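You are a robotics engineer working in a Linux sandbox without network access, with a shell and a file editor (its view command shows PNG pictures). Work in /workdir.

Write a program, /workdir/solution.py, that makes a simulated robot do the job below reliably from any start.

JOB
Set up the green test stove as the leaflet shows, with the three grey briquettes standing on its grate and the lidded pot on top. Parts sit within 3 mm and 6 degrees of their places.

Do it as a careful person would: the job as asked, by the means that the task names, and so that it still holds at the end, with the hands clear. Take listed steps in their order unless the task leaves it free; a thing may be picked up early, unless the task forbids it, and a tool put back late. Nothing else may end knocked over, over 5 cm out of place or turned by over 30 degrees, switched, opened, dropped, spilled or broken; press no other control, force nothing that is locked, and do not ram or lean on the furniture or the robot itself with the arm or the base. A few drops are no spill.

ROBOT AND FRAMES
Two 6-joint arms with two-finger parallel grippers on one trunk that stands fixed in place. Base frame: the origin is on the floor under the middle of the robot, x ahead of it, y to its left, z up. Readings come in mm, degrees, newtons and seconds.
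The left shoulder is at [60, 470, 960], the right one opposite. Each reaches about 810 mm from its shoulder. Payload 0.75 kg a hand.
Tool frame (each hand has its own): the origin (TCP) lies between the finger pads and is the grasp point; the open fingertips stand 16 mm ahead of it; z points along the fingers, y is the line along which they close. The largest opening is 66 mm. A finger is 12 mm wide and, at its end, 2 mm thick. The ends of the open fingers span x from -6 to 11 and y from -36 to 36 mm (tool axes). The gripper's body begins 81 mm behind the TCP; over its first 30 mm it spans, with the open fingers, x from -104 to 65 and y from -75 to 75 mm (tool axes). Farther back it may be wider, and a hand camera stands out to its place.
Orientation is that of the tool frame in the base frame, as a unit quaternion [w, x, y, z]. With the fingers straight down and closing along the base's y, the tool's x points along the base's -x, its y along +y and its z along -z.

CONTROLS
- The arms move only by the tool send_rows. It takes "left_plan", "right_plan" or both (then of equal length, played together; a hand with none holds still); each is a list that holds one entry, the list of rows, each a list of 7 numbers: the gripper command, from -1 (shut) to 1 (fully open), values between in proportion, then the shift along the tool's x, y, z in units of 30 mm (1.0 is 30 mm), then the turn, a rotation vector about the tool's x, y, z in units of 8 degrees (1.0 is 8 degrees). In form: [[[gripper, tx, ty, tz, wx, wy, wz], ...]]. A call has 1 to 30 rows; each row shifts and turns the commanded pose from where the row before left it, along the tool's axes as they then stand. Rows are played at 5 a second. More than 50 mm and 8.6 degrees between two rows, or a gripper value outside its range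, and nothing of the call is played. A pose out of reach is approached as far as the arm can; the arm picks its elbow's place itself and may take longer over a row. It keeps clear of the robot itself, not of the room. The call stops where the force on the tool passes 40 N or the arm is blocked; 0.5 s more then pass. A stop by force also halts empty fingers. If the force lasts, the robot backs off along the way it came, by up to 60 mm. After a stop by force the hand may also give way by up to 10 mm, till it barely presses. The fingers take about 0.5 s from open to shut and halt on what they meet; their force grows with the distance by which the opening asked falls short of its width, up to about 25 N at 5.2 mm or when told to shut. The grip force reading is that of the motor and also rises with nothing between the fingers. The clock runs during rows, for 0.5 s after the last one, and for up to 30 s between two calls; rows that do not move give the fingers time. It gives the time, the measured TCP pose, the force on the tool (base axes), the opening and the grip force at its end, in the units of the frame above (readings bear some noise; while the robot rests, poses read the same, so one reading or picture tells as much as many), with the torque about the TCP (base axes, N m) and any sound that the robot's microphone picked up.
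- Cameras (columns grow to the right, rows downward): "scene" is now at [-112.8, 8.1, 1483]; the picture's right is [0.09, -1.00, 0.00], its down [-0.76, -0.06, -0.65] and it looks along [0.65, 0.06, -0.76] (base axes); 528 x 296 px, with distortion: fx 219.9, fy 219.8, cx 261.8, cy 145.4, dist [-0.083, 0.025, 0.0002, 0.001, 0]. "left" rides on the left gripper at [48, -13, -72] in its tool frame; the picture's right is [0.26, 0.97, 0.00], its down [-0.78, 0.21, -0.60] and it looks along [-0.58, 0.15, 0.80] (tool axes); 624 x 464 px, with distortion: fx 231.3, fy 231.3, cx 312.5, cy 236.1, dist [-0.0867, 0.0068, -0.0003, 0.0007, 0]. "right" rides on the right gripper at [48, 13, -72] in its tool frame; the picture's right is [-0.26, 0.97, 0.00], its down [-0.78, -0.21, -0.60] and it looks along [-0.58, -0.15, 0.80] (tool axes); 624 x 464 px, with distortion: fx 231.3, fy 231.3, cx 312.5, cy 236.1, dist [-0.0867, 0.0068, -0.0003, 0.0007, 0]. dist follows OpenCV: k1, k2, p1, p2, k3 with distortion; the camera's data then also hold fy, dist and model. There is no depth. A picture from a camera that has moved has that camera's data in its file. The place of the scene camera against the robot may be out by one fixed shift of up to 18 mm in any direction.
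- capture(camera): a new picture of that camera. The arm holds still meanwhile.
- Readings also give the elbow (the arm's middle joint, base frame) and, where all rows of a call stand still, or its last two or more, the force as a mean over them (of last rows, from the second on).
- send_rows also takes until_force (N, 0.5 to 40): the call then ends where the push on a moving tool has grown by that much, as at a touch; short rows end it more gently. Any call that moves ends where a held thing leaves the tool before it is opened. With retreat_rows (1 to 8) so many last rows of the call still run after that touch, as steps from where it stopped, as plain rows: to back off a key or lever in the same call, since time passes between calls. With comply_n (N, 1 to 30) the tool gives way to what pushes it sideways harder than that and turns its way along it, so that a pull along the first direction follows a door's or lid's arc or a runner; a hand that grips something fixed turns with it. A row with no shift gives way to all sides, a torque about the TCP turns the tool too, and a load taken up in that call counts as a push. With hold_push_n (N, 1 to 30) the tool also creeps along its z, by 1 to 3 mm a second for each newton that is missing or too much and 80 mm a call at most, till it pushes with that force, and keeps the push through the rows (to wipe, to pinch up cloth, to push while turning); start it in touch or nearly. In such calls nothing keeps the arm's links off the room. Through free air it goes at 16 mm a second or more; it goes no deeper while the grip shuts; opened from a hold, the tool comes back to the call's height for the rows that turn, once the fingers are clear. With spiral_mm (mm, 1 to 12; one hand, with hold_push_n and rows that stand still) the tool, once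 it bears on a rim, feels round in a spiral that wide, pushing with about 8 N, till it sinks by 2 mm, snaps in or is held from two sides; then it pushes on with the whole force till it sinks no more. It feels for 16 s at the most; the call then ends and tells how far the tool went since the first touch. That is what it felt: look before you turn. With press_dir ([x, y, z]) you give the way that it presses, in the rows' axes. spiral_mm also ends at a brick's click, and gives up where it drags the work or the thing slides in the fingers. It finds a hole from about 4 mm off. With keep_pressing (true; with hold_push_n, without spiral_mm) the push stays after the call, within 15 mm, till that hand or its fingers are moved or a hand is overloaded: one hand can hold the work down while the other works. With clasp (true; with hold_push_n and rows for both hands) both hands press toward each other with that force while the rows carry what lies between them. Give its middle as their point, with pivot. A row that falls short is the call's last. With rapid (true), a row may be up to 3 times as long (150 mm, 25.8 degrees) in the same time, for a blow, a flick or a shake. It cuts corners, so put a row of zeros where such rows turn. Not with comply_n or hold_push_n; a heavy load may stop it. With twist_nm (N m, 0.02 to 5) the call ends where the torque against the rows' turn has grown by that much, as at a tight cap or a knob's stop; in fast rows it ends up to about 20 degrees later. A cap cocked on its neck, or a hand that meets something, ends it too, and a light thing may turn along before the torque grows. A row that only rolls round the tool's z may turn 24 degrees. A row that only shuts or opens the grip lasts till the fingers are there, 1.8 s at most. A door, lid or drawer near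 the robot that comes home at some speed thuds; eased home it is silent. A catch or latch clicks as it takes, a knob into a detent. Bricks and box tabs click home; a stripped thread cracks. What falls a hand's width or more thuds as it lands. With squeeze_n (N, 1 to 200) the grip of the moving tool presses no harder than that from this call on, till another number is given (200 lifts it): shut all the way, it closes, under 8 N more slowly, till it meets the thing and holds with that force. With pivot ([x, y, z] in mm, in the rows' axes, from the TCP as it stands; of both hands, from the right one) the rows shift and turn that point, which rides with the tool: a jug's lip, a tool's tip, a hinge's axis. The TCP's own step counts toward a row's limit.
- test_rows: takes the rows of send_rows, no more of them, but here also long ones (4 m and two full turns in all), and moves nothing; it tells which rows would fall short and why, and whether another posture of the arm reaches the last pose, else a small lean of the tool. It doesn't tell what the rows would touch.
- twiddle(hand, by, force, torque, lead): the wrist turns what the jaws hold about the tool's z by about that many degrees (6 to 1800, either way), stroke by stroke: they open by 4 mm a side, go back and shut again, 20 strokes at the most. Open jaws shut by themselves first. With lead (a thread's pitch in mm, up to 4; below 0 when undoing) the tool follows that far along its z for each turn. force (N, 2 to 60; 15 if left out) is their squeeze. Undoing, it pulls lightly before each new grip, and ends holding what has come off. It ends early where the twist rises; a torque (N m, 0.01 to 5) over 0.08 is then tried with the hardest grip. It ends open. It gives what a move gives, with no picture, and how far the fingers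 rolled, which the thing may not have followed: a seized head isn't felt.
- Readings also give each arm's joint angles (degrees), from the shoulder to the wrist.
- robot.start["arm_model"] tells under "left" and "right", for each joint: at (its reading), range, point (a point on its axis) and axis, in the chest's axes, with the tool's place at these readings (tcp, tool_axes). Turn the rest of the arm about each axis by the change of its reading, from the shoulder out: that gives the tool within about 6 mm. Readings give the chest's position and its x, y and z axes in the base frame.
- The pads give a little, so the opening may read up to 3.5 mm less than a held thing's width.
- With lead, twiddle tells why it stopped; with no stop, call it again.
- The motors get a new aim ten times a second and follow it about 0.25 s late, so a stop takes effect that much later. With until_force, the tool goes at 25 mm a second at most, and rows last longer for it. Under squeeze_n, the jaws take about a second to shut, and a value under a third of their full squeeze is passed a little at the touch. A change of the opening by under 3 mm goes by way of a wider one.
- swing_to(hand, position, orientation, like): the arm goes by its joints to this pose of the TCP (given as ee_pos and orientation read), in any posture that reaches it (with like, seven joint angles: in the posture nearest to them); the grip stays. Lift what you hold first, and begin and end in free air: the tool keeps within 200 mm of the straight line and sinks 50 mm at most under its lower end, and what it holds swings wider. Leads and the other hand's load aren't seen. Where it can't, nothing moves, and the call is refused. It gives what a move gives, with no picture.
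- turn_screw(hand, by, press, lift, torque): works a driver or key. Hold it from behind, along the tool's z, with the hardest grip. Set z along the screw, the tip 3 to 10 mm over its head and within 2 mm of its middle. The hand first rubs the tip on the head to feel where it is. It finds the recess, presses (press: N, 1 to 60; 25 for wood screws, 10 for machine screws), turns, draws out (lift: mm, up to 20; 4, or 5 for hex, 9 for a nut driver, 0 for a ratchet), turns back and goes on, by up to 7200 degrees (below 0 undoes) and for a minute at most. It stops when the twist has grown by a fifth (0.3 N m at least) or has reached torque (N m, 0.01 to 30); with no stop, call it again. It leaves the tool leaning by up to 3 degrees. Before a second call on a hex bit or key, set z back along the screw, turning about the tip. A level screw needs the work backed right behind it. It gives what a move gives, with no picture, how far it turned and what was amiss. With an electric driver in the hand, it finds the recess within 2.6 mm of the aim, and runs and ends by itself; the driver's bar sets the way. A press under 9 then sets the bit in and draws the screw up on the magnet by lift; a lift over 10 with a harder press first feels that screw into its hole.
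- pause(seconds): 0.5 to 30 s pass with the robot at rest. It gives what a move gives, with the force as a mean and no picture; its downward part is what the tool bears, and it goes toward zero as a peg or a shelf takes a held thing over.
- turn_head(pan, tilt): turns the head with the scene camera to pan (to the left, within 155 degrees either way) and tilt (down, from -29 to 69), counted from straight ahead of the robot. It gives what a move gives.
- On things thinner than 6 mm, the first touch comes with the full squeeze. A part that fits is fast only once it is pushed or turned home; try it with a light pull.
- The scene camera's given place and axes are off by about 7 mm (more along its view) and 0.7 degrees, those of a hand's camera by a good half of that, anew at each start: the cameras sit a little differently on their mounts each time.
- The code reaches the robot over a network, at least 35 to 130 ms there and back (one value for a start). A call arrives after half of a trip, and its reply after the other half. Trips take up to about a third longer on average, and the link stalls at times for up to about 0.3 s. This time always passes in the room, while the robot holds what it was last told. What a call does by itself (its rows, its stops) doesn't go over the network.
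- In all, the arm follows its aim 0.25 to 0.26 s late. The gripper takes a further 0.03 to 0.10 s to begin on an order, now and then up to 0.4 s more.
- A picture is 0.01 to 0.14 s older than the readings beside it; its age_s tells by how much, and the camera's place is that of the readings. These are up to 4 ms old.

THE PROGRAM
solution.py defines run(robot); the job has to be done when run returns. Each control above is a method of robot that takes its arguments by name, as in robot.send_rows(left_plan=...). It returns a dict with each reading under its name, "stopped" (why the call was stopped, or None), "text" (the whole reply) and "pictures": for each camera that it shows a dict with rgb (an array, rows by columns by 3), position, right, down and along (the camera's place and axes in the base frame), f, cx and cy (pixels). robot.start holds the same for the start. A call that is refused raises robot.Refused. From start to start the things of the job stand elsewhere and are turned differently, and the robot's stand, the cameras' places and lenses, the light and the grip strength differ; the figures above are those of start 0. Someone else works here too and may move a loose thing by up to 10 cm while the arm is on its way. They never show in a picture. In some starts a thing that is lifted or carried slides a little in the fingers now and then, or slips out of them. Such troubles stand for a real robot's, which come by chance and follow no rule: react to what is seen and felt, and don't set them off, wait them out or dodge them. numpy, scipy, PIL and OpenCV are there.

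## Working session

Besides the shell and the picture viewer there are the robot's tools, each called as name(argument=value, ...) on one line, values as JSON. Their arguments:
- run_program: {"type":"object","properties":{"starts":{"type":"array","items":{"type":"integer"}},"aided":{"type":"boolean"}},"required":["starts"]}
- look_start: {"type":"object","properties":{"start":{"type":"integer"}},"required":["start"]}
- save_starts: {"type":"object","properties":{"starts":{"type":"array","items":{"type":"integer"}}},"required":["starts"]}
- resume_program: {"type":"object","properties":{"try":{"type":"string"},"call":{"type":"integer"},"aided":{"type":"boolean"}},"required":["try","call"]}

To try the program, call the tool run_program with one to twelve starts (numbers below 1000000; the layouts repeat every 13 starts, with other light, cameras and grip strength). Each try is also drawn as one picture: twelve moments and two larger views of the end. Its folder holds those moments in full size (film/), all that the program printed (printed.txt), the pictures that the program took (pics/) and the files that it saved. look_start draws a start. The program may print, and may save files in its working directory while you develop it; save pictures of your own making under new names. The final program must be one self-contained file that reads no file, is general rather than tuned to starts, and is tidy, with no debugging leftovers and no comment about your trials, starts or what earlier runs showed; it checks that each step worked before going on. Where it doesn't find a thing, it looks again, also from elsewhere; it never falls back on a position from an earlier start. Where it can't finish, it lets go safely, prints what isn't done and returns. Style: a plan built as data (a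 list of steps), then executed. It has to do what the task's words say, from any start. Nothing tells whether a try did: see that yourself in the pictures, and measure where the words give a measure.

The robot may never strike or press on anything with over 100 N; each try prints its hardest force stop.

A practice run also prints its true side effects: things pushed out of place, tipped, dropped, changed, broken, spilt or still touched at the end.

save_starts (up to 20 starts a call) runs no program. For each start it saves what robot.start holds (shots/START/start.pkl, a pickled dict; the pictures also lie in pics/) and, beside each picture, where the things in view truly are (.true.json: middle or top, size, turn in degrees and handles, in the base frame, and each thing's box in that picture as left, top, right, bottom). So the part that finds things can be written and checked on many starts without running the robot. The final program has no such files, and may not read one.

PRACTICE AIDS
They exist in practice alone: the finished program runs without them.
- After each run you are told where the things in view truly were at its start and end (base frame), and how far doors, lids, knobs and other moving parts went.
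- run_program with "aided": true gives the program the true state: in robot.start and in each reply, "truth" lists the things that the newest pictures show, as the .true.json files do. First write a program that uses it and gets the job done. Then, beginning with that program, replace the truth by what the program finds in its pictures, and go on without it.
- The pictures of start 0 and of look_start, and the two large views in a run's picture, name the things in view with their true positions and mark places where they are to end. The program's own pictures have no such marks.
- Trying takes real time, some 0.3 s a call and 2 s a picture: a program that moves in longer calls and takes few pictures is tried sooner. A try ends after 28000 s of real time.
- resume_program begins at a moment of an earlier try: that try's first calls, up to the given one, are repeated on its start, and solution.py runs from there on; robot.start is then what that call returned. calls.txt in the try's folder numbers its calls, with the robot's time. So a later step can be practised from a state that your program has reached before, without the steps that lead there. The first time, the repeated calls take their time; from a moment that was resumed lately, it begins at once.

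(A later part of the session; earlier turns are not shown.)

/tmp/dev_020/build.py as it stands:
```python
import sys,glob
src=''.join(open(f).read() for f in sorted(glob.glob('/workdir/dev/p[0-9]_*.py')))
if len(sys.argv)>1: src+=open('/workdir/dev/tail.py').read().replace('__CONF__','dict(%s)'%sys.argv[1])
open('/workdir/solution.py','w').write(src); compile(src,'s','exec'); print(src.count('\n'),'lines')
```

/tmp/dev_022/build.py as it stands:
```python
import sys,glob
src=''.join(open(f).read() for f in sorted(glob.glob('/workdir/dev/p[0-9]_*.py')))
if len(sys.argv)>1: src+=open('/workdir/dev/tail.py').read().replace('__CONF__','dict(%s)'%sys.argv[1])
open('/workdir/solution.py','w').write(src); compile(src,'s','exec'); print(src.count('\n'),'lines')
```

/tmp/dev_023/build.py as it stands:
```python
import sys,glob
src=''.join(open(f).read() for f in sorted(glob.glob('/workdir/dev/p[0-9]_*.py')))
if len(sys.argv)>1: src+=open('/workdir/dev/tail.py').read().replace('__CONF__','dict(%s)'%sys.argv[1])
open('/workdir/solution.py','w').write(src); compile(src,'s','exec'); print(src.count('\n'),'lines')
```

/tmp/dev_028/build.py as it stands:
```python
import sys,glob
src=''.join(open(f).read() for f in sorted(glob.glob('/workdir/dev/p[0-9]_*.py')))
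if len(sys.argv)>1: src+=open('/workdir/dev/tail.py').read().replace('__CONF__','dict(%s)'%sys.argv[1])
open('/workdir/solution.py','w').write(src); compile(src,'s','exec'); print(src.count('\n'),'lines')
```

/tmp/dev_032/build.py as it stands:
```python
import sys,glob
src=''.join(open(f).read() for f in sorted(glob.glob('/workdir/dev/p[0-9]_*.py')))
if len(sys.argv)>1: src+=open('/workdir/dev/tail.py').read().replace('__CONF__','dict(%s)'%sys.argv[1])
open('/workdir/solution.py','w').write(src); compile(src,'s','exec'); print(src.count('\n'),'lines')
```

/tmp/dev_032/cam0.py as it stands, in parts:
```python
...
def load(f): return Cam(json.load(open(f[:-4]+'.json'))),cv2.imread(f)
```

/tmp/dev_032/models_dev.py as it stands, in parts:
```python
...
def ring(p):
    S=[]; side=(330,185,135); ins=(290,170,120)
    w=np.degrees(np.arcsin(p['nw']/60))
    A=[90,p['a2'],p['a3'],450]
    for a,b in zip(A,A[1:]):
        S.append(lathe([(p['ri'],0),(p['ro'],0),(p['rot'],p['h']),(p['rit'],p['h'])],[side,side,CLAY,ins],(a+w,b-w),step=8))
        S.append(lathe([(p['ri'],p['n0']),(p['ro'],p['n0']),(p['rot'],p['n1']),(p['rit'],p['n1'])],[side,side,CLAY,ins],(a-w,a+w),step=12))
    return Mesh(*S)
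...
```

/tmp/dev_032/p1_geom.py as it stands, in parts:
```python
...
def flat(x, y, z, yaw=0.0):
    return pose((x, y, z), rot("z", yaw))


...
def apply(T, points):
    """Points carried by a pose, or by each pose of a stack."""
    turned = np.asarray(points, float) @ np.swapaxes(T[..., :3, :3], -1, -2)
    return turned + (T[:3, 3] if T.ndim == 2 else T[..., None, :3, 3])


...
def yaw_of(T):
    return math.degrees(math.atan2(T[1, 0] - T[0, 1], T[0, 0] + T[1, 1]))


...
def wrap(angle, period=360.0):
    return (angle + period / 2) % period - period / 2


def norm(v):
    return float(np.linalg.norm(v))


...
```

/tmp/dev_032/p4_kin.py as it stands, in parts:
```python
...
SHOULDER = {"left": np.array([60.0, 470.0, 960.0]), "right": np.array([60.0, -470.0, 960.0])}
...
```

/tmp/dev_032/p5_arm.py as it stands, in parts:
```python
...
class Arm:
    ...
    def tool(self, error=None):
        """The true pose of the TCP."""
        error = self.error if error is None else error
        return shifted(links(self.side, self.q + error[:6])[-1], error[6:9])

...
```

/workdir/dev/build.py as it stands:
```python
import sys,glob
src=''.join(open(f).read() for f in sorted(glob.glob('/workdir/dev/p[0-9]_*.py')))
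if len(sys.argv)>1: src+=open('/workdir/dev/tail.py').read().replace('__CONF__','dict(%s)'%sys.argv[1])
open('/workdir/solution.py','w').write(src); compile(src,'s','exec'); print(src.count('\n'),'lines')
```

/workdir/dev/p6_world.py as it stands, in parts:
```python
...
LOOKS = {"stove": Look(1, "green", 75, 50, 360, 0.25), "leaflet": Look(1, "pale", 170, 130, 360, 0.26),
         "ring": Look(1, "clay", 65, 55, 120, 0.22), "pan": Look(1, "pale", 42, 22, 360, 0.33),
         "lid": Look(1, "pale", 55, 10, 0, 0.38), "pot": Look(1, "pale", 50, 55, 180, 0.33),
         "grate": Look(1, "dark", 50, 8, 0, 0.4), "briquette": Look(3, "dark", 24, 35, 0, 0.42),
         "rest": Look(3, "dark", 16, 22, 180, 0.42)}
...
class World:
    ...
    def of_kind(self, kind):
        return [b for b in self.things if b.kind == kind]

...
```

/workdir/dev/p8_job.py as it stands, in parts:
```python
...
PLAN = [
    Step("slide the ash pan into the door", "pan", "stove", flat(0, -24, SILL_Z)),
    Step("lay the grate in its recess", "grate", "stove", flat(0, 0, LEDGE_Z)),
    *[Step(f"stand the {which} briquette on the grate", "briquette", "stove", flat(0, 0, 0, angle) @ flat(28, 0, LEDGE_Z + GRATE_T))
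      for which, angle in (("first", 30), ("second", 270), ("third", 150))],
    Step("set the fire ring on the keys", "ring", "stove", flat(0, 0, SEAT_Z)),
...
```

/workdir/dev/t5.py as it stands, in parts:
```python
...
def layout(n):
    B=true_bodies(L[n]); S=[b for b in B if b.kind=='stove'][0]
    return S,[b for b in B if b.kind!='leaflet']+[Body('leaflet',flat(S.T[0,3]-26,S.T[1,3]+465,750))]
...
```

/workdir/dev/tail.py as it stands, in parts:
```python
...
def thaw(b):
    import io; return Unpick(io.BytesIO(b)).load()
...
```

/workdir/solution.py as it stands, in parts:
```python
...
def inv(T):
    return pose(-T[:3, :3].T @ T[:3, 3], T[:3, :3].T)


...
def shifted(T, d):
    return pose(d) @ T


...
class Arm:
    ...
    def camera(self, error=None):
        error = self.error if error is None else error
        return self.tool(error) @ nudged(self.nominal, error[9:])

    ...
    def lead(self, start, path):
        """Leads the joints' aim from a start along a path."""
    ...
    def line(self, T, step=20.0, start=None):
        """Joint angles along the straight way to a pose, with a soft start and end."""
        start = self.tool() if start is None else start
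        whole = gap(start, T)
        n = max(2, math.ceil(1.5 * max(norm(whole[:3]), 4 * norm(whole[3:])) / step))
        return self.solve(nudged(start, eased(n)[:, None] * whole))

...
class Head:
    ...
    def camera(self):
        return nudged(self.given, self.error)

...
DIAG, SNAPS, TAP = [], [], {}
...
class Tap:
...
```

```bash
cd /workdir; cat > dev/s9.py <<'E'
# ring/grate lifts: joints at the lift and stops
exec(open('dev/vis.py').read())
import re
rows=[]
for run in sys.argv[1].split(','):
  for d in sorted(glob.glob('runs/%s_*'%run)):
    try: sn={s[0]:s for s in pickle.load(open(d+'/log.pkl','rb'))[0]}
    except Exception as e: continue
    Ls=open(d+'/diag.txt').read().split('\n'); kind=None
    for i,l in enumerate(Ls):
        w=l.split()
        if len(w)>3 and w[2]=='PICK': kind=w[3]; side='left' if ' left ' in l else 'right'; pitch=re.findall(r'pitch (\d+)',l)[0]
        if len(w)>3 and w[2]=='jaws' and w[3]=='0' and kind==sys.argv[2] and 'look' in Ls[i+1]+Ls[i+2]:
            j=i+1 if 'look' in Ls[i+1] else i+2
            try: W=thaw(sn[int(Ls[j].split()[0])][3])
            except Exception as e: continue
            arm=W.arms[side=='right']; n=0
            for m in Ls[j+1:]:
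                if 'STOPPED' in m and 'force' in m: n+=1
                if 'look' in m or 'again' in m: break
            T=arm.tool(); reach=norm(T[:2,3]-SHOULDER[side][:2]); b=min(W.of_kind(kind),key=lambda b:norm(b.T[:3,3]-T[:3,3]))
            rows.append((round(arm.q[1]),round(arm.q[2]),round(arm.q[3]),round(arm.q[4]),round(reach),round(norm(b.T[:2,3]-SHOULDER[side][:2])),side[0],pitch,d[5:8]+'_'+d.split('start')[1],n))
for r in sorted(rows): print(*r,end=' | ')
E
head -c 1500 dev/vis.py; OMP_NUM_THREADS=1 python3 dev/s9.py 023,028,032 ring
```

```text
import sys,os,json,pickle,glob,time
D='/workdir/dev'
for f in sorted(glob.glob(D+'/p[1-9]_*.py')): exec(compile(open(f).read(),f,'exec'))
JOINT_SIGN = {'left': np.array([-1, 1, 1, -1, 1, -1]), 'right': np.ones(6)}
np.set_printoptions(precision=2,suppress=True,linewidth=170)
def picture(f):
    d=json.load(open(f[:-4]+'.json')); d['rgb']=cv2.imread(f)[:,:,::-1].copy(); return d
def overlay(v,bodies,others=(),pad=12,size=400,flip=True,whole=False,dots=True):
    pts=[]
    for e in v.edges(bodies,others):
        if not len(e.points): continue
        m=v.measure(e,3); err=v.residuals(e,*m[:2])[0]
        pts+=[(uv,(0,255,0) if abs(r)<1 and w>0 else (0,255,255) if w>0 else (255,0,255)) for uv,r,w in zip(v.pixels(v.rays(apply(e.body.T,e.points))),err,m[2])]
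    uv=np.array([p for p,_ in pts]) if pts and not whole else np.array([[0,0],v.rgb.shape[1::-1]])
    c=(uv.min(0)+uv.max(0))/2; s=size/((uv.max(0)-uv.min(0)).max()+2*pad)
    k=-s if flip else s
    M=np.array([[k,0,size/2-k*c[0]],[0,k,size/2-k*c[1]]])
    im=(255*(v.rgb[:,:,::-1]/255)**0.7); im[v.free<1]=im[v.free<1]*0.7+(50,20,0)
    im=cv2.warpAffine(im.astype(np.uint8),M,(size,size),flags=cv2.INTER_CUBIC)
    for p,col in pts*dots: cv2.circle(im,tuple(int(x) for x in np.round((M@np.r_[p,1])*16)),16,col,-1,cv2.LINE_AA,4)
    return im
def sheet(ims,cols,out='pics/m.png'):
    ims=list(ims)
    while len(ims)%cols: ims.append(np.zeros_like(ims[0]))
    cv2.imwrite(out,np.vstack([np.hstack(ims[i:i+cols]) for i in range(0,l14 123 5 41 347 374 r 0 028_42 0 | 16 120 3 42 345 361 l 0 032_60 0 | 22 109 1 51 403 372 r 0 032_56 0 | 22 115 -47 34 434 478 r 30 028_50 0 | 24 106 2 53 408 444 l 0 023_27 0 | 29 97 2 56 443 445 l 0 023_27 0 | 29 108 -55 43 479 528 r 40 032_55 0 | 30 96 2 57 444 446 l 0 023_27 0 | 30 109 -62 45 481 531 r 45 028_42 0 | 32 93 -15 42 519 557 r 20 032_52 0 | 33 91 -10 53 501 550 r 10 032_54 0 | 34 88 -10 53 487 542 l 10 032_58 0 | 34 88 1 59 468 526 r 0 028_41 0 | 34 90 -12 42 523 560 r 20 032_58 0 | 34 90 13 51 498 552 r 10 032_62 0 | 34 93 31 29 550 576 r 30 032_57 0 | 35 86 -6 55 509 562 r 10 028_39 0 | 35 89 25 48 514 559 r 20 032_59 0 | 36 86 -22 41 539 575 l 20 028_46 0 | 36 87 -14 44 534 568 l 20 032_57 0 | 37 85 -27 53 505 562 l 20 032_62 0 | 37 85 -15 43 536 573 l 20 032_52 0 | 37 85 -15 43 541 579 l 20 028_39 0 | 37 86 -13 44 537 573 l 20 028_44 0 | 37 88 -33 37 547 589 l 30 032_64 0 | 37 90 40 29 567 593 r 35 032_64 0 | 38 80 -7 55 517 565 r 10 028_48 0 | 38 80 9 57 527 571 r 10 028_40 0 | 38 81 -5 58 529 574 r 10 028_46 0 | 38 83 -13 41 555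 581 r 20 028_44 0 | 38 92 68 24 599 583 r 45 032_56 0 | 39 81 -15 46 557 596 l 20 028_51 0 | 39 83 -35 35 571 610 l 30 032_59 0 | 39 83 -17 46 538 579 l 20 028_40 0 | 39 95 92 24 602 586 r 50 028_43 0 | 40 80 -21 46 554 590 l 20 028_48 0 | 40 82 -34 39 569 612 l 30 032_54 0 | 40 82 -6 28 586 596 l 30 028_42 0 | 40 83 -31 35 572 607 l 30 028_41 0 | 40 87 50 28 601 581 r 40 023_30 0 | 42 76 -21 52 542 586 r 20 028_51 0 | 43 70 4 68 531 583 l 0 023_31 0 | 43 72 -8 62 525 581 l 10 023_38 0 | 43 77 34 42 580 620 l 30 028_45 0 | 43 81 36 21 627 643 l 40 032_56 0 | 43 82 -40 23 623 643 l 40 032_56 0 | 44 68 1 69 538 573 r 0 023_27 0 | 44 70 2 69 523 576 l 0 023_27 0 | 45 67 4 71 522 553 r 0 023_33 0 | 45 69 1 65 524 528 r 0 023_36 0 | 45 80 -69 21 634 658 l 50 032_60 4 | 46 65 -4 67 539 590 l 0 023_36 0 | 46 65 3 69 544 571 r 0 023_35 0 | 46 66 1 67 535 579 r 0 023_31 0 | 47 64 -4 68 548 600 l 0 023_33 0 | 47 64 -1 70 547 605 r 0 023_38 0 | 49 60 -5 62 581 625 l 10 023_34 3 | 49 63 38 63 586 531 r 30 023_29 0 | 49 70 56 35 637 668 l 45 032_60 4 | 49 74 -60 19 658 679 l 50 032_60 4 | 50 58 -14 69 577 632 l 10 023_35 0 | 50 59 -9 67 570 627 l 10 023_32 0 | 50 68 -39 24 667 690 l 45 028_47 4 | 53 54 12 75 568 625 l 10 023_27 0 | 54 56 28 54 629 677 l 30 023_28 3 | 56 50 30 53 651 690 l 30 023_34 3 | 
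```

```bash
cd /workdir; for k in grate pot lid rest pan briquette; do echo $k; OMP_NUM_THREADS=1 python3 dev/s9.py 023,028,032 $k | tr '|' '\n' | sort -n -k6 | tail -7 | tr '\n' '|'; echo; done
```

```text
grate
 42 83 28 54 510 512 l 20 032_60 0 | 41 88 42 49 517 515 l 30 028_51 0 | 44 80 27 56 520 523 l 20 028_47 0 | 48 70 23 70 523 523 l 20 023_34 0 | 41 87 38 44 539 538 l 30 028_43 0 | 42 85 38 48 542 541 l 30 032_56 0 | 43 83 37 49 557 556 l 30 023_30 0 |
pot
 54 59 -17 31 683 696 l 35 028_46 0 | 55 57 -30 38 670 696 l 35 032_62 0 | 63 43 39 64 646 696 l 35 028_51 0 | 50 64 17 45 638 701 l 25 028_50 0 | 50 68 23 28 650 717 l 35 032_60 0 | 52 65 21 34 664 731 l 35 023_35 0 | 68 41 56 35 751 781 l 55 023_30 0 |
lid
 57 66 66 31 676 675 r 50 023_30 0 | 56 57 -2 38 679 676 r 30 032_54 0 | 57 65 -66 31 678 677 r 50 032_62 0 | 58 62 59 29 689 689 r 50 028_40 0 | 61 55 62 34 699 698 r 50 032_52 0 | 61 56 61 31 708 706 r 50 028_39 0 | 64 50 40 22 723 720 r 50 032_60 0 |
rest
 46 76 35 54 554 553 l 30 032_56 0 | 48 83 -64 58 555 553 r 50 023_30 0 | 47 76 35 55 565 565 l 30 023_30 0 | 46 73 4 42 591 589 l 20 032_55 0 | 49 70 -23 34 617 617 l 30 032_54 0 | 51 66 -20 37 623 622 l 30 028_42 0 | 52 64 -19 39 633 632 l 30 023_29 0 |
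pan
 42 84 -5 38 533 590 r 15 032_63 0 | 41 91 -40 29 552 602 r 30 032_60 0 | 43 82 3 39 551 609 r 15 028_42 0 | 53 64 -12 47 597 648 l 20 023_38 0 | 52 68 -18 41 601 654 l 25 032_64 0 | 51 66 -6 41 603 657 r 20 023_36 0 | 51 69 -18 41 614 666 l 25 028_51 0 |
briquette
 56 54 25 44 657 654 l 30 023_34 0 | 53 64 32 26 660 658 l 40 032_60 0 | 46 67 -7 31 665 663 r 40 023_30 0 | 54 62 32 26 671 669 l 40 028_47 0 | 62 50 60 49 671 669 l 50 023_34 0 | 55 59 20 27 680 677 l 40 023_36 0 | 63 49 0 19 725 721 l 50 023_26 0 |
```

```bash
cd /workdir; python3 - <<'E'
exec(open('dev/t5.py').read().split("if __name__")[0])
for n in sorted(L):
    S,B=layout(n); print(n,' '.join('%s(%.0f,%.0f)'%(b.kind[:2],*b.T[:2,3]) for b in B if b.kind!='leaflet'))
E
```

```text
0 pa(356,-276) gr(460,277) br(315,-77) br(488,-237) br(478,-309) ri(480,-114) re(350,305) re(286,317) re(313,144) po(638,344) li(653,-114) st(450,100)
1 pa(348,-209) gr(461,280) br(468,-232) br(322,-74) br(480,-294) ri(476,-92) re(346,279) re(286,275) re(300,163) po(622,289) li(627,-99) st(450,100)
2 pa(382,-223) gr(469,274) br(433,-295) br(323,-111) br(494,-200) ri(432,-94) re(300,-13) re(333,304) re(284,375) po(630,293) li(614,-126) st(450,100)
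3 pa(281,-233) gr(387,275) br(363,-231) br(441,-189) br(465,-260) ri(420,-90) re(257,37) re(280,286) re(281,-61) po(566,284) li(600,-96) st(400,100)
4 pa(384,-299) gr(533,225) br(472,-263) br(575,-261) br(539,-326) ri(533,-157) re(352,7) re(359,170) re(418,193) po(741,145) li(688,-268) st(500,50)
5 pa(359,-182) gr(459,281) br(395,-52) br(381,-308) br(501,-243) ri(501,-96) re(366,283) re(288,269) re(305,93) po(611,291) li(634,-250) st(450,100)
6 pa(286,-118) gr(418,322) br(335,-237) br(439,-153) br(422,-210) ri(420,-40) re(265,285) re(241,198) re(254,110) po(590,296) li(581,-67) st(400,150)
7 pa(342,-214) gr(481,282) br(430,-217) br(362,-47) br(510,-292) ri(470,-90) re(309,291) re(382,263) re(290,188) po(686,189) li(632,-233) st(450,100)
8 pa(391,-185) gr(551,325) br(343,-73) br(413,-45) br(521,-171) ri(516,-43) re(356,50) re(344,165) re(395,287) po(738,248) li(660,-93) st(500,150)
9 pa(312,-143) gr(449,283) br(487,-225) br(450,-288) br(305,-272) ri(503,-116) re(308,129) re(307,-35) re(316,270) po(710,174) li(653,-165) st(450,100)
10 pa(349,-223) gr(456,271) br(456,-256) br(526,-309) br(365,-86) ri(477,-131) re(306,293) re(300,187) re(351,287) po(696,191) li(647,-158) st(450,100)
11 pa(303,-267) gr(391,222) br(458,-261) br(470,-340) br(387,-332) ri(423,-149) re(287,217) re(258,142) re(246,76) po(660,148) li(595,-146) st(400,50)
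12 pa(381,-100) gr(531,277) br(398,-263) br(499,-230) br(473,-290) ri(520,-90) re(397,272) re(357,196) re(337,243) po(690,201) li(665,-182) st(500,100)
```

```bash
cd /workdir; cat > dev/x_lift.py <<'E'

def run(robot):
    TAP['r'] = r = Tap(robot); TAP['saves'] = {}
    sn = {s[0]: s for s in pickle.load(open('/workdir/runs/032_start60/log.pkl', 'rb'))[0]}
    w = thaw(sn[407][3]); arm = w.arms[0]; ring = w.of_kind('ring')[0]
    arm.load, arm.hold, arm.width, arm.awkward, ring.held = ring, inv(arm.camera()) @ ring.T, arm.opening, False, True
    home = arm.tool(); h = np.radians(arm.q[0]); u = np.array([np.cos(h), np.sin(h), 0]); out = open('x.txt', 'w')
    def go(z, rad, step):
        T = shifted(home, u * rad + (0, 0, z)); s = ''
        try: arm.lead(arm.q, arm.line(T, step))
        except Trouble as t: s = str(t)[20:45]
        F = np.array(r.last['left_force'])
        print('to', z, rad, 'step', step, 'at z %.0f r %.0f' % (arm.tool()[2, 3] - home[2, 3], (arm.tool() - home)[:3, 3] @ u), arm.q[1:3], 'rad %.0f tan %.0f z %.0f' % (F @ u, F @ np.cross((0, 0, 1), u), F[2]), s, file=out, flush=True)
    print(arm.q, file=out)
    for step in (3, 6, 10, 15, 20):
        go(70, 0, step); go(8, 0, 12)
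    go(70, 0, 4)
    for step in (4, 8, 14, 24):
        go(90, -80, step); go(70, 0, 12)
    go(170, 0, 5); go(70, 0, 12); go(170, 0, 10); go(20, 20, 12); go(70, 20, 3); go(20, 40, 12); go(70, 40, 3)
E
python3 dev/build.py "" && cat dev/x_lift.py >> solution.py
```

```text
1961 lines
```

resume_program(try="032_start60", call=407, aided=true)

```text
start 60: the program ran to its end; ended at 810 s after 44 calls; force stops 21, the hardest at 40 N; side effects: st pot is still touched; st pot does not stay where it was left; picture: runs/033_start60/film.png
truly, at the start (base frame, mm): silver ash pan middle [391.0, -185.0, 764.0], turned -68.0 degrees; black grate middle [551.0, 325.0, 774.0], turned -100.0 degrees; grey test briquette middle [343.0, -73.0, 783.0], turned -93.0 degrees; grey test briquette middle [413.0, -45.0, 783.0], turned 172.0 degrees; grey test briquette middle [521.0, -171.0, 783.0], turned 77.0 degrees; clay fire ring middle [516.0, -43.0, 787.0], turned -93.0 degrees; black pot rest middle [356.0, 50.0, 770.0], turned -16.0 degrees; black pot rest middle [344.0, 165.0, 770.0], turned 14.0 degrees; black pot rest middle [395.0, 287.0, 770.0], turned -165.0 degrees; silver test pot middle [738.0, 248.0, 780.0], turned 173.0 degrees; silver pot lid middle [660.0, -93.0, 768.0], turned -91.0 degrees; green stove body middle [500.0, 150.0, 785.0], turned -45.0 degrees; pink serving spoon middle [697.0, 87.0, 757.0], turned 166.0 degrees
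truly, at the end (base frame, mm): silver ash pan middle [481.0, 132.0, 770.0], turned -45.0 degrees; black grate middle [501.0, 150.0, 824.0], turned 124.0 degrees; grey test briquette middle [492.0, 179.0, 839.0], turned -168.0 degrees; grey test briquette middle [480.0, 131.0, 839.0], turned 148.0 degrees; clay fire ring middle [541.0, -74.0, 806.0], turned -91.0 degrees; black pot rest middle [337.0, 70.0, 770.0], turned 1.0 degrees; black pot rest middle [344.0, 165.0, 770.0], turned 14.0 degrees; black pot rest middle [395.0, 287.0, 770.0], turned -165.0 degrees; silver test pot middle [738.0, 248.0, 780.0], turned 173.0 degrees; silver pot lid middle [660.0, -93.0, 768.0], turned -91.0 degrees; green stove body middle [500.0, 150.0, 785.0], turned -45.0 degrees; pink serving spoon middle [697.0, 87.0, 757.0], turned 166.0 degrees; steel pipe mould middle [879.0, -142.0, 774.0], turned -54.0 degrees
```

```bash
cd /workdir; cat runs/033_start60/x.txt
```

```text
[-49.5  48.6  73.7 -59.6  19.2  79.2]
to 70 0 step 3 at z 1 r -3 [48.1 73.2] rad 4 tan -0 z 1  in row 19 (left hand): t
to 8 0 step 12 at z 3 r -1 [48.1 73.8] rad 1 tan -3 z -7 
to 70 0 step 6 at z 3 r -4 [47.8 73.3] rad 5 tan 0 z 0  in row 10 (left hand): t
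to 8 0 step 12 at z 6 r -1 [47.7 74. ] rad 16 tan 1 z -8 
to 70 0 step 10 at z 3 r -6 [47.6 73.7] rad 7 tan 2 z 0  in row 8 (left hand): th
to 8 0 step 12 at z 7 r -0 [47.7 73.8] rad -5 tan -1 z -7 
to 70 0 step 15 at z 3 r -5 [47.8 73.1] rad 6 tan 1 z 1  in row 6 (left hand): th
to 8 0 step 12 at z 10 r 1 [47.7 73.5] rad 10 tan -0 z -6 
to 70 0 step 20 at z 5 r -4 [47.6 73.1] rad 5 tan 1 z 0  in row 6 (left hand): th
to 8 0 step 12 at z 8 r 0 [47.8 73.5] rad 13 tan 0 z -9 
to 70 0 step 4 at z 6 r -5 [47.6 72.8] rad 5 tan -0 z 0  in row 15 (left hand): t
to 90 -80 step 4 at z 5 r -17 [45.7 76.4] rad -18 tan -1 z 1  in row 12 (left hand): t
to 70 0 step 12 at z 23 r -7 [45.5 72.8] rad 4 tan -0 z -1  in row 10 (left hand): t
to 90 -80 step 8 at z 8 r -17 [45.5 75.3] rad -17 tan -2 z -2  in row 6 (left hand): th
to 70 0 step 12 at z 22 r -8 [45.4 73. ] rad 1 tan -1 z -1  in row 10 (left hand): t
to 90 -80 step 14 at z 7 r -19 [45.3 75.8] rad -13 tan -3 z -1  in row 5 (left hand): th
to 70 0 step 12 at z 23 r -8 [45.2 73.1] rad 2 tan -1 z -1  in row 10 (left hand): t
to 90 -80 step 24 at z 8 r -20 [44.9 76.3] rad -18 tan -2 z 2  in row 4 (left hand): th
to 70 0 step 12 at z 31 r -6 [44.8 72.6] rad 1 tan 0 z -1  in row 11 (left hand): t
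to 170 0 step 5 at z 34 r -8 [44.5 71.4] rad 4 tan -0 z -0  in row 18 (left hand): t
to 70 0 step 12 at z 35 r -7 [44.5 71.7] rad 1 tan -1 z -2  in row 5 (left hand): th
to 170 0 step 10 at z 36 r -9 [44.4 70.7] rad 1 tan -1 z -1  in row 10 (left hand): t
to 20 20 step 12 at z 20 r 20 [50.2 66. ] rad -10 tan -1 z -5 
to 70 20 step 3 at z 18 r 15 [50.1 65.1] rad 5 tan -0 z -1  in row 19 (left hand): t
to 20 40 step 12 at z 19 r 40 [54.7 57. ] rad 9 tan 0 z -7 
to 70 40 step 3 at z 22 r 39 [54.6 56.4] rad 3 tan -2 z -1  in row 13 (left hand): t
```

```bash
cd /workdir; for f in runs/023_*/diag.txt runs/028_*/diag.txt runs/032_*/diag.txt; do grep -q "slipped out" $f && { echo "== $f"; grep -B4 "slipped out" $f | grep -v "^--" | cut -c1-60 | sed -E 's/ +/ /g' | tr '\n' ';'; echo; grep -A14 "slipped out" $f | grep TRUTH | head -2; }; done
```

```text
== runs/023_start33/diag.txt
 94 185 look left st73 le55 pa57 gr89 re81 re85; 99 192 jaws 0 -> 12.2; 100 192 look left le100 po65 gr90 re79; 101 195 STOPPED stopped in row 10 (left hand): the held th; 101 195 TROUBLE the grate slipped out;
 108  206 TRUTH black grate [485.0, 279.0, 774.0] -76.0 tilt 0
== runs/028_start43/diag.txt
 280 517 look left st70 ri82 pa88 li82 re89 re80 re91; 282 519 look left st65 ri84 pa68 re86 re80 re92; 285 524 jaws 0 -> 37.2; 286 524 look left st55 ri65 pa15! li90 re92 re77; 287 528 TROUBLE the rest slipped out;
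 294  538 TRUTH black pot rest [414.0, -79.0, 758.0] -53.0 tilt 90
== runs/028_start44/diag.txt
 402 695 look left st71 le74 po55 re91; 406 701 jaws 0 -> 15.0; 407 701 look left le74 po86 re94; 408 704 STOPPED stopped in row 12 (left hand): the held th; 408 704 TROUBLE the rest slipped out; 464 811 look left st53 le89 ri62 PO10! gr6! br0! re53 | ; 464 811 TROUBLE the pot is not where it was; 464 811 again; 466 822 STOPPED stopped in row 29 (left hand): the held th; 466 822 TROUBLE the pot slipped out; 537 941 look right li93; 543 949 jaws 0 -> 21.4; 544 949 look right li87; 545 952 STOPPED stopped in row 13 (right hand): the held t; 545 952 TROUBLE the lid slipped out;
 415  714 TRUTH black pot rest [374.0, 286.0, 770.0] 35.0 tilt 0
 473  830 TRUTH silver test pot [323.0, 226.0, 780.0] -99.0 tilt 0
== runs/028_start48/diag.txt
 576 999 look left st85 le80 ri87 re98 re96 re78 po86; 582 1008 jaws 0 -> 14.9; 583 1008 look left st76 le84 ri100 re98 re73; 584 1011 STOPPED stopped in row 13 (left hand): the held th; 584 1011 TROUBLE the rest slipped out;
 594 1033 TRUTH black pot rest [254.0, 191.0, 8.0] 127.0 tilt 90
== runs/032_start52/diag.txt
 97 203 look right st68 ri82 pa67; 98 207 weight pan 1.6; 99 207 look right ri86 PA11! li79 br88 | slid [ 0. -0. ; 100 212 STOPPED stopped in row 17 (right hand): the held t; 100 212 TROUBLE the pan slipped out;
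 108  230 TRUTH silver ash pan [323.0, -33.0, 764.0] -44.0 tilt 0
== runs/032_start56/diag.txt
 455 791 look left st83 ri89 pa91 li88 gr89 br41! br57; 465 807 jaws 0 -> 9.5; 466 807 look left st84 ri86 pa85 li93 br63 br59; 467 810 STOPPED stopped in row 9 (left hand): the held thi; 467 810 TROUBLE the ring slipped out;
== runs/032_start59/diag.txt
 371 693 look left st57 le69 ri68 po91 re95 re84; 373 695 look left st64 le77 po81 re89 re76; 376 700 jaws 0 -> 15.0; 377 700 look left st59 le66 po89 re90 re77; 378 704 TROUBLE the rest slipped out;
 385  713 TRUTH black pot rest [378.0, 231.0, 766.0] -7.0 tilt 81
```

```bash
cd /workdir; cat dev/s6.py | head -40; python3 - <<'E'
import pickle,sys
exec(open('dev/vis.py').read())
sn=pickle.load(open('runs/032_start52/log.pkl','rb'))[0]
for t in sn[-8][4][:20]:
    if 'briq' in t['name'] or 'stove b' in t['name']: print(t)
E
```

```text
exec(open('dev/vis.py').read())
import re
E=[]
for f in sorted(glob.glob('runs/%s_*/diag.txt'%sys.argv[1])):
    L=open(f).read().split('\n'); ns=[int(l.split()[0]) for l in L if 'PUT briquette' in l and 'true' in l]
    R=Run(f.split('/')[1]); o=f.split('start')[1][:-9]
    for n in ns[-1:]:
        W0,_=R.world(n,True); W,e=R.world(n)
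        B=[b for b in W.things if b.kind=='briquette' and b.step]
        for b in B: W.loosen(b,(float(sys.argv[2]),)*2+(0,0,0,0))
        W.look(e); tr=R.snaps[n][4]
        ts=[t for t in tr if 'stove body' in t['name']][0]; S=W.of_kind('stove')[0]; S0=W0.of_kind('stove')[0]
        for b,b0 in zip(B,[b for b in W0.things if b.kind=='briquette' and b.step]):
            rel=(b.T-S.T)[:2,3]; rel0=(b0.T-S0.T)[:2,3]
            c=[np.subtract(t['centre'],ts['centre'])[:2] for t in tr if 'test briq' in t['name']]; t=min(c,key=lambda p:norm(p-rel))
            place=(flat(0,0,0,ts['yaw']+round((yaw_of(S.T)-ts['yaw'])/90)*90)@b.step.place)[:2,3]; pl=(S.T@b.step.place-S.T)[:2,3]
            o+=' | %s true %.1f old %.1f new %.1f m%.0f'%(e.side[0],norm(t-place),norm(rel0-pl),norm(rel-pl),100*b.match); E.append((*(rel0-t),*(rel-t)))
    print(o)
E=np.array(E); print(E.mean(0),E.std(0))
{'name': 'grey test briquette', 'centre': [477.0, 91.0, 839.0], 'size': [35.0, 35.0, 66.0], 'yaw': 30.0, 'tilt': 0, 'foot_top_z': [806.0, 872.0]}
{'name': 'grey test briquette', 'centre': [443.0, 128.0, 839.0], 'size': [35.0, 35.0, 66.0], 'yaw': -102.0, 'tilt': 0, 'foot_top_z': [806.0, 872.0]}
{'name': 'grey test briquette', 'centre': [430.0, 81.0, 839.0], 'size': [35.0, 35.0, 66.0], 'yaw': -57.0, 'tilt': 0, 'foot_top_z': [806.0, 872.0]}
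{'name': 'green stove body', 'centre': [450.0, 100.0, 785.0], 'size': [150.0, 150.0, 71.0], 'yaw': -45.0, 'tilt': 0, 'foot_top_z': [750.0, 821.0]}
```

```bash
cd /workdir; cat dev/p3_vision.py
```

```text
# ---------------------------------------------------------------- fitting meshes to pictures

class Body:
    """A thing with a mesh and a believed pose."""

    def __init__(self, kind, T, mesh=None):
        self.kind, self.T, self.mesh = kind, T, mesh or MESH[kind]
        self.held = False
        self.lost = False                       # in hand or not, it was not seen where it should be
        self.step = None                        # the step of the plan for which it was put in place
        self.votes, self.sure = None, True      # if nearly round: the evidence for each turn from its yaw, and whether that is settled
        self.match, self.seen = 0.0, 0          # in the latest fit: the share of edge points that matched, and their number

    def correct(self, step):
        self.T = nudged(self.T, step)


class Edges:
    """Points on a body's visible edges, with the change of colour expected across each."""

    def __init__(self, body, points, runs, change, vague):
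        self.body, self.points, self.runs, self.change, self.vague = body, points, runs, change, vague

    def part(self, keep):
        return Edges(self.body, self.points[keep], self.runs[keep], self.change[keep], self.vague[keep])

    def response(self, slope):
        """How well changes of colour suit the points. Where one side's colour is vague, any change counts in part."""
        size = np.linalg.norm(slope, axis=-1) + 1e-6
        along = np.maximum((slope * self.change).sum(-1), 0)
        return np.maximum(along * along / size, size * self.vague)


class View:
    """One picture with its camera."""

    def __init__(self, picture):
        self.rgb = np.asarray(picture["rgb"], np.float32)
        self.f = np.array([picture["f"], picture.get("fy", picture["f"])])
        self.centre = np.array([picture["cx"], picture["cy"]])
        self.dist = np.array(picture.get("dist", np.zeros(5)), float)
        axes = np.array([picture["right"], picture["down"], picture["along"]], float).T
        self.T = pose(picture["position"], Rotation.from_matrix(axes).as_matrix())
        self.blurs = {}
        self.free = np.zeros(self.rgb.shape[:2], np.float32)
        self.free[2:-2, 2:-2] = 1
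        radii = np.arange(0, 2.6, 0.02)
        growth = np.diff(radii * (1 + radii ** 2 * np.polyval(self.dist[[4, 1, 0]], radii ** 2))) / 0.02
        self.widest = radii[np.argmax(np.r_[growth, 0] < 0.25)]     # beyond this the lens model folds back

    def blurred(self, sigma):
        if sigma not in self.blurs:
            self.blurs[sigma] = cv2.GaussianBlur(self.rgb, (0, 0), sigma)
        return self.blurs[sigma]

    def pixels(self, rays):
        k1, k2, p1, p2, k3 = self.dist
        x, y = rays[..., 0], rays[..., 1]
        r2 = np.minimum(x * x + y * y, self.widest ** 2)
        gain = 1 + r2 * (k1 + r2 * (k2 + r2 * k3))
        bent = np.stack([x * gain + 2 * p1 * x * y + p2 * (r2 + 2 * x * x),
                         y * gain + 2 * p2 * x * y + p1 * (r2 + 2 * y * y)], -1)
        return bent * self.f + self.centre

    def rays(self, points):
        local = apply(inv(self.T), points)
        return local[..., :2] / np.maximum(local[..., 2:], 5.0)

    def sample(self, image, rays):
        uv = self.pixels(rays).astype(np.float32)
        return cv2.remap(image, uv[..., 0], uv[..., 1], cv2.INTER_LINEAR)

    def shows(self, rays):
        return (self.sample(self.free, rays) > 0.99) & (np.linalg.norm(rays, axis=-1) < self.widest)

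    def distance(self, body):
        return norm(body.T[:3, 3] - self.T[:3, 3])

    def plain(self, body):
        """Whether a body that was just rated is in plain view."""
        middle = self.rays(apply(body.T, [[(0, 0, 25)]]))
        return body.seen > 40 and norm(middle) < 1.1 and self.shows(middle).all()

    def silhouette(self, mesh, T, margin):
        mask = np.zeros(self.free.shape, np.uint8)
        borders = np.linspace(mesh.quads, np.roll(mesh.quads, -1, 1), 5).transpose(1, 2, 0, 3).reshape(-1, 20, 3)
        for border in self.pixels(self.rays(apply(T, borders))):
            cv2.fillPoly(mask, [np.round(border).astype(np.int32)], 1)
        return cv2.dilate(mask, np.ones((2 * margin + 1,) * 2)) > 0

    def colours(self):
        """For each family of colours, where the picture has it."""
        red, green, blue = np.moveaxis(self.blurred(0.7) + 8, 2, 0)
        warmth, blueness = np.log(red / green), np.log(blue / green)
        table = (warmth > 0.8) & (blueness < 0.2)
        light = np.maximum(red, green) / (np.median(red[table]) if table.any() else 200)
        leafy = (warmth < -0.18) & (blueness < -0.05)
        return {"table": table, "green": leafy, "dark": (warmth < 0.6) & (light < 0.62) & (blueness < 0.45) & ~leafy,
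                "pale": (np.abs(warmth) < 0.3) & (np.abs(blueness) < 0.3) & (light > 0.55) & ~leafy,
                "clay": (warmth > 0.25) & (warmth < 0.8) & (blueness < -0.1) & (light > 0.4)}

    def across(self, points, ahead):
        """The rays to edge points and the unit normals of the edges in the picture."""
        rays = self.rays(points)
        return rays, unit(self.rays(ahead) - rays)[..., ::-1] * (1, -1)

    def edges(self, bodies, others=(), count=520, anywhere=False, telling=False):
        """The visible edges of some bodies, given the others that may hide them or lie behind."""
        if not bodies:
            return []
        everything = list(dict.fromkeys([*bodies, *others]))
        quads = np.concatenate([apply(inv(self.T) @ b.T, b.mesh.quads) for b in everything])
        paint = np.concatenate([b.mesh.colours * (0.5 + 0.5 * np.maximum(b.mesh.normals @ b.T[2, :3], -0.3))[:, None]
                                for b in everything] + [[TABLE]])
        found = []
        for body in bodies:
            eye = apply(inv(body.T), self.T[:3, 3])
            spacing = 2.0 / self.f[0]
            points, runs, tells = body.mesh.outline(eye, spacing)
            if telling:
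                points, runs = np.r_[points[:1], points[tells]], np.r_[runs[:1], runs[tells]]
            elif len(points) > count:
                points, runs, _ = body.mesh.outline(eye, spacing * len(points) / count)
            rays, normals = self.across(apply(body.T, points), apply(body.T, points + 0.2 * runs))
            keep = np.linalg.norm(rays, axis=1) < self.widest if anywhere else self.shows(rays[None])[0]
            edge = Edges(body, points[:0], runs[:0], points[:0], np.zeros(0))
            if keep.any():
                side = 1.2 * normals[keep] / self.f[0]
                face, depth = cast(quads, np.concatenate([rays[keep], rays[keep] + side, rays[keep] - side]))
                face, depth = face.reshape(3, -1), depth.reshape(3, -1)
                change = paint[face[1]] - paint[face[2]]
                contrast = np.linalg.norm(change, axis=1) / (paint[face[1]] + paint[face[2]] + 40).mean(1)
                good = (depth[0] > apply(inv(self.T) @ body.T, points[keep])[:, 2] - 0.8) & (contrast > 0.12)
                keep[keep] = good
                vague = np.maximum(0.3 * (face[1:] < 0), 0.8 * (paint[face[1:]].sum(2) == 0)).max(0, initial=body.mesh.gloss)
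                edge = Edges(body, points[keep], runs[keep], unit(change[good]), vague[good])
            found.append(edge)
        return found

    def measure(self, edge, reach):
        """Looks up to reach pixels across each edge point: the rays found, the normals and the weights."""
        rays, normals = self.across(apply(edge.body.T, edge.points), apply(edge.body.T, edge.points + 0.2 * edge.runs))
        steps = np.arange(-reach - 1.5, reach + 1.6, 0.5)
        probes = rays[:, None] + normals[:, None] * (steps / self.f[0])[:, None]
        colours = self.sample(self.blurred(0.7), probes)
        response = edge.response((colours[:, 2:] - colours[:, :-2]).swapaxes(0, 1)).T
        strength = response / (colours[:, 1:-1].mean(2) + 40) * self.shows(probes)[:, 1:-1]
        middle = response[:, 1:-1]
        peak = (middle >= response[:, :-2]) & (middle > response[:, 2:]) & (strength[:, 1:-1] > 0.025)
        merit = peak * np.sqrt(np.clip(strength[:, 1:-1], 0, 0.3)) * np.exp(-0.5 * (steps[2:-2] / (0.8 * reach)) ** 2)
        k, rows = merit.argmax(1) + 1, np.arange(len(rays))
        before, at, after = (response[rows, k + i] for i in (-1, 0, 1))
        offset = steps[k + 1] + 0.25 * (before - after) / np.minimum(before - 2 * at + after, -1e-6)
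        weight = (merit.max(1) > 0) * np.clip(strength[rows, k] / 0.12, 0, 1)
        return rays + normals * (np.where(weight > 0, offset, 0) / self.f[0])[:, None], normals, weight

    def residuals(self, edge, found, normals):
        """How far (pixels) edge points lie from what was found, and the derivatives by the body's and camera's twists."""
        world = apply(edge.body.T, edge.points)
        local = apply(inv(self.T), world)
        depth = np.maximum(local[:, 2:], 5.0)
        rays = local[:, :2] / depth
        slope = np.c_[normals, -(normals * rays).sum(1)] * self.f[0] / depth @ self.T[:3, :3].T
        J = np.c_[slope, np.radians(np.cross(world - edge.body.T[:3, 3], slope)),
                  -slope, -np.radians(np.cross(world - self.T[:3, 3], slope))]
        return ((rays - found) * normals).sum(1) * self.f[0], J

    def slack(self, edge):
        """Within how many pixels each edge point can be expected to fit."""
        depth = apply(inv(self.T) @ edge.body.T, edge.points)[:, 2]
        return np.maximum(edge.body.mesh.rough * self.f[0] / np.maximum(depth, 50), 1.0)

    def reach(self, edge, slacks):
        return round(slacks * np.median(np.r_[self.slack(edge), 1]))

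    def leeway(self, edge, prior):
        """By how many pixels an edge may be off, given the covariance of the body's and the camera's twists."""
        J = self.residuals(edge, *self.measure(edge, 1)[:2])[1]
        return math.sqrt(np.mean((J @ prior * J).sum(1)))

    def fit(self, bodies, others, prior):
        """Moves the bodies and the camera till the edges lie on those in the picture. Held bodies ride with the camera.

        prior is the covariance of their twists, the camera's last. Gives the covariance after the fit.
        """
        riders = [b for b in dict.fromkeys([*bodies, *others]) if b.held]
        columns = [np.r_[6 * i:6 * i + 6, len(prior) - 6:len(prior)] for i in range(len(bodies))]
        stiffness, moved = np.linalg.inv(prior), np.zeros(len(prior))
        edges = self.edges(bodies, others)
        widest = np.clip([2.5 * self.leeway(e, prior[np.ix_(c, c)]) if len(e.points) else 0 for e, c in zip(edges, columns)], 3, 20)
        for turn in range(3 + math.ceil(math.log(widest.max() / 2, 1.5))):
            if turn % 3 == 2:
                edges = self.edges(bodies, others)
            reaches = np.maximum(np.round(2 * widest / 1.5 ** max(turn - 1, 0)) / 2, [self.reach(e, 2) for e in edges])
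            measured = [(e, c, r, self.measure(e, r)) for e, c, r in zip(edges, columns, reaches) if len(e.points)]
            for _ in range(3):
                H, g = stiffness.copy(), stiffness @ moved
                for edge, c, reach, (found, normals, weight) in measured:
                    error, J = self.residuals(edge, found, normals)
                    weight = 0.7 * weight / (1 + (error / (0.35 * reach)) ** 2) ** 2 / self.slack(edge) ** 2
                    H[np.ix_(c, c)] += J.T @ (J * weight[:, None])
                    g[c] += J.T @ (weight * error)
                step = -np.linalg.solve(H, g)
                moved += step
                for body, c in zip(bodies, columns):
                    body.correct(step[c[:6]])
                before, self.T = self.T, nudged(self.T, step[-6:])
                for body in riders:
                    body.T = self.T @ inv(before) @ body.T
        self.rate(bodies, others)
        return np.linalg.inv(H)

    def rate(self, bodies, others):
        """Notes for each body how many of its edge points are in view and what share of them matches."""
        for edge in self.edges(bodies, others):
            body = edge.body
            body.match, body.seen = 0.0, len(edge.points)
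            if body.seen:
                found, normals, weight = self.measure(edge, self.reach(edge, 3))
                body.match = float(np.mean((np.abs(self.residuals(edge, found, normals)[0]) < self.slack(edge)) & (weight > 0)))

    def scores(self, edge, poses, gauge):
        """How well a body's edges, blurred by gauge pixels, suit the picture at each of a stack of poses."""
        rays, normals = self.across(apply(poses, edge.points), apply(poses, edge.points + 0.2 * edge.runs))
        a, b = (self.sample(self.blurred(0.8 * gauge), rays + normals * side * gauge / self.f[0]) for side in (1, -1))
        strength = np.minimum(edge.response(a - b) / ((a + b).mean(2) / 2 + 40), 0.5)
        shown = self.shows(rays)
        return (np.sqrt(strength) * shown).sum(1) / np.maximum(shown.sum(1), 0.5 * len(edge.points))

    def search(self, bodies, others, pivot, prior, gauges=(5, 3, 2, 1)):
        """The rigid motion of some bodies, drawn as a twist about a pivot, that best suits the picture."""
        edges = [e for e in self.edges(bodies, others, 110, True) if len(e.points) > 8]
        random = np.random.default_rng(0)
        best = np.zeros((1, 6))
        for turn, gauge in enumerate(gauges):
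            count, scatter = (1000, 0.3 * 0.55 ** turn) if turn else (3000, 1.2)
            twists = np.r_[best, best[random.integers(len(best), size=count)]
                           + scatter * random.multivariate_normal(np.zeros(6), prior, count)]
            motions = nudged(pivot, twists) @ inv(pivot)
            total = np.zeros(len(twists))
            for edge in edges:
                total += len(edge.points) * self.scores(edge, motions @ edge.body.T, gauge)
            best = twists[np.argsort(-total)[:60 // (turn + 1)]]
        return nudged(pivot, best[0]) @ inv(pivot)

    def scan(self, body, others, radius, yaws):
        """The best of the places and turns round a body's pose, with its score."""
        home = body.T
        pixel = self.distance(body) / self.f[0]
        stride = max(1.3 * pixel, radius / 8)
        span = np.arange(-math.ceil(radius / stride), math.ceil(radius / stride) + 1) * stride
        shifts = np.array([(x, y, 0, 0, 0, 0) for x in span for y in span if math.hypot(x, y) <= radius + stride / 2])
        best = (-1.0, home)
        for yaw in yaws:
            body.T = nudged(home, (0, 0, 0, 0, 0, yaw))
            edge = self.edges([body], others, 180, True)[0]
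            if len(edge.points) > 8:
                poses = nudged(body.T, shifts)
                scores = self.scores(edge, poses, max(1, round(0.6 * stride / pixel)))
                best = max(best, (scores.max(), poses[scores.argmax()]), key=lambda entry: entry[0])
        body.T = home
        return best

    def evidence(self, body, others, yaws):
        """For each turn of a nearly round body: how much its keys, notches or handles speak for it."""
        home, votes = body.T, np.zeros(len(yaws))
        pixel = self.distance(body) / self.f[0]
        others = [b for b in others if b.held or norm(b.T[:3, 3] - home[:3, 3]) < 170]

        def outline(yaw, **how):
            body.T = nudged(home, (0, 0, 0, 0, 0, yaw))
            edge = self.edges([body], others, 1500, **how)[0]
            return edge, tuple(np.round(self.pixels(self.rays(apply(body.T, edge.points)))).astype(int).T[::-1])

        layers = np.zeros((5, *self.free.shape), np.uint8)
        for layer, yaw in zip(layers, np.arange(0, 120, 24)):
            layer[outline(yaw)[1]] = 1
        always = sum(cv2.dilate(layer, np.ones((5, 5))) for layer in layers) > 3
        for i, yaw in enumerate(yaws):
            edge, at = outline(yaw, telling=True)
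            edge = edge.part(~always[at])
            if len(edge.points) > 3:
                votes[i] = (self.scores(edge, body.T[None], max(1, round(0.9 / pixel)))[0] - 0.2) * 2 * len(edge.points)
        body.T = home
        return votes
```

```bash
cd /workdir; cat > dev/audit.py <<'E'
# last true offsets of all parts from their places, relative to the stove
exec(open('dev/vis.py').read())
NAMES={'silver ash pan':'pan','black grate':'grate','grey test briquette':'briquette','clay fire ring':'ring','black pot rest':'rest','silver test pot':'pot','silver pot lid':'lid'}
ALL={}
for run in sys.argv[1].split(','):
  for d in sorted(glob.glob('runs/%s_*'%run)):
    try: sn=pickle.load(open(d+'/log.pkl','rb'))[0]
    except Exception: continue
    S=None; last={}; pot=None
    places=[s.place if s.base=='stove' else (PLAN[5].place if s.base=='ring' else PLAN[9].place)@s.place for s in PLAN]
    places[0]=places[0]@flat(0,-1.8,0)
    for s in sn:
        for t in s[4]:
            if t['name']=='green stove body': S=flat(*t['centre'][:2],750,t['yaw'])
        for t in s[4]:
            k=NAMES.get(t['name'])
            if k and S is not None:
                p=apply(inv(S),np.array([*t['centre'][:2],t['foot_top_z'][0]]))
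                i=min([i for i,st in enumerate(PLAN) if st.kind==k],key=lambda i:norm(p-places[i][:3,3]))
                e=p-places[i][:3,3]
                if norm(e[:2])<18 and abs(e[2])<8: last[i]=(e,t['tilt'],wrap(t['yaw']-yaw_of(S@places[i]),LOOKS[k].period) if LOOKS[k].period else 0)
    o=' '.join('%s%s'%(st.kind[:2],'%.1f'%norm(last[i][0][:2])+('!' if norm(last[i][0][:2])>2.9 else '')+('z%.0f'%last[i][0][2] if abs(last[i][0][2])>1.9 else '')+('t%d'%last[i][1] if last[i][1]>2 else '')+('y%.0f'%last[i][2] if abs(last[i][2])>3.5 else '') if i in last else '--') for i,st in enumerate(PLAN))
    for i in last: ALL.setdefault(PLAN[i].kind,[]).append(norm(last[i][0][:2]))
    print(d[5:8],d.split('start')[1],o)
print(' | '.join('%s rms %.2f >2.5: %d/%d'%(k,np.sqrt(np.mean(np.square(v))),sum(np.array(v)>2.5),len(v)) for k,v in ALL.items()))
E
OMP_NUM_THREADS=1 python3 dev/audit.py 028,032
```

```text
028 39 pa1.3 gr1.0 br0.3 br1.1 br1.0 ri1.0 re1.0 re1.7 re1.5 po1.0 li1.0
028 40 pa2.4 gr1.0 br1.6 br1.4 br1.0 ri0.0 re0.8 re1.7 re1.5 po0.0 li1.4
028 41 pa1.5 gr1.0 br1.3 br0.8 br2.0 ri1.0 re1.0 re1.8 re2.1 po3.0! li5.0!
028 42 pa1.5 gr1.4 br1.2 br1.2 br0.8 ri0.0 re1.0 re0.7 re0.7 po1.4 li1.0
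028 43 pa0.3 gr1.4 br2.3 br3.3! br0.3 ri1.0 re1.0 re1.7 re-- po-- li--
028 44 pa0.3 gr1.4 br1.2 br0.8 br1.2 ri0.0 re1.0 re1.8 re2.5 po2.2 li1.0
028 45 pa1.5 gr1.0 br1.2 br1.1 br1.2 ri0.0 re0.8 re1.8 re1.4 po1.0 li1.0
028 46 pa0.3 gr1.0 br1.2 br1.2 br2.0 ri0.0 re0.8 re1.7 re1.9 po1.0 li2.2
028 47 pa1.3 gr1.4 br1.1 br2.9! br3.2! ri-- re-- re-- re-- po-- li--
028 48 pa0.3 gr1.0 br1.2 br1.2 br0.3 ri0.0 re0.8 re1.7 re-- po-- li--
028 50 pa1.8 gr1.4 br1.2 br0.8 br1.0 ri0.0 re0.4 re2.1 re1.4 po2.2 li2.0
028 51 pa0.8 gr1.4 br1.0 br0.8 br1.2 ri0.0 re0.8 re1.8 re0.5 po2.0 li1.0
032 52 pa1.5 gr1.4 br1.8 br0.8 br1.0 ri0.0 re1.3 re2.1 re1.5 po0.0 li1.0
032 53 pa0.3 gr1.0 br1.2 br1.2 br-- ri-- re-- re-- re-- po-- li--
032 54 pa1.5 gr1.0 br0.3 br2.3 br1.0 ri0.0 re0.8 re1.8 re1.4 po2.2 li1.0
032 55 pa0.8 gr1.0 br1.3 br1.2 br1.0 ri1.0 re1.7 re2.1 re1.4 po3.0! li4.1!
032 56 pa1.3 gr1.4 br0.3 br0.8 br7.7! ri0.0 re1.5 re1.7 re0.8 po2.2 li2.8
032 57 pa2.4 gr1.0 br0.8 br1.4 br2.1 ri1.4 re1.9 re2.1 re1.5 po1.4 li1.4
032 58 pa1.5 gr1.4 br1.1 br1.4 br1.2 ri0.0 re1.0 re1.7 re1.5 po1.0 li3.0!
032 59 pa0.3 gr1.0 br2.0 br0.3 br1.0 ri0.0 re1.9 re-- re-- po-- li--
032 60 pa0.8 gr1.0 br1.0 br0.8 br2.1 ri1.0 re0.8 re1.7 re2.4 po1.0 li2.8
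032 62 pa0.3 gr1.4 br1.2 br1.7 br1.0 ri0.0 re0.8 re0.9 re0.5 po0.0 li1.4
032 63 pa6.7! gr-- br-- br-- br-- ri-- re-- re-- re-- po-- li--
032 64 pa1.3 gr1.0 br2.0 br2.9! br2.2 ri0.0 re0.8 re0.9 re1.5 po1.4 li3.2!
pan rms 1.85 >2.5: 1/24 | grate rms 1.20 >2.5: 0/23 | briquette rms 1.72 >2.5: 5/68 | ring rms 0.58 >2.5: 0/21 | rest rms 1.46 >2.5: 0/59 | pot rms 1.72 >2.5: 2/18 | lid rms 2.35 >2.5: 6/18
```

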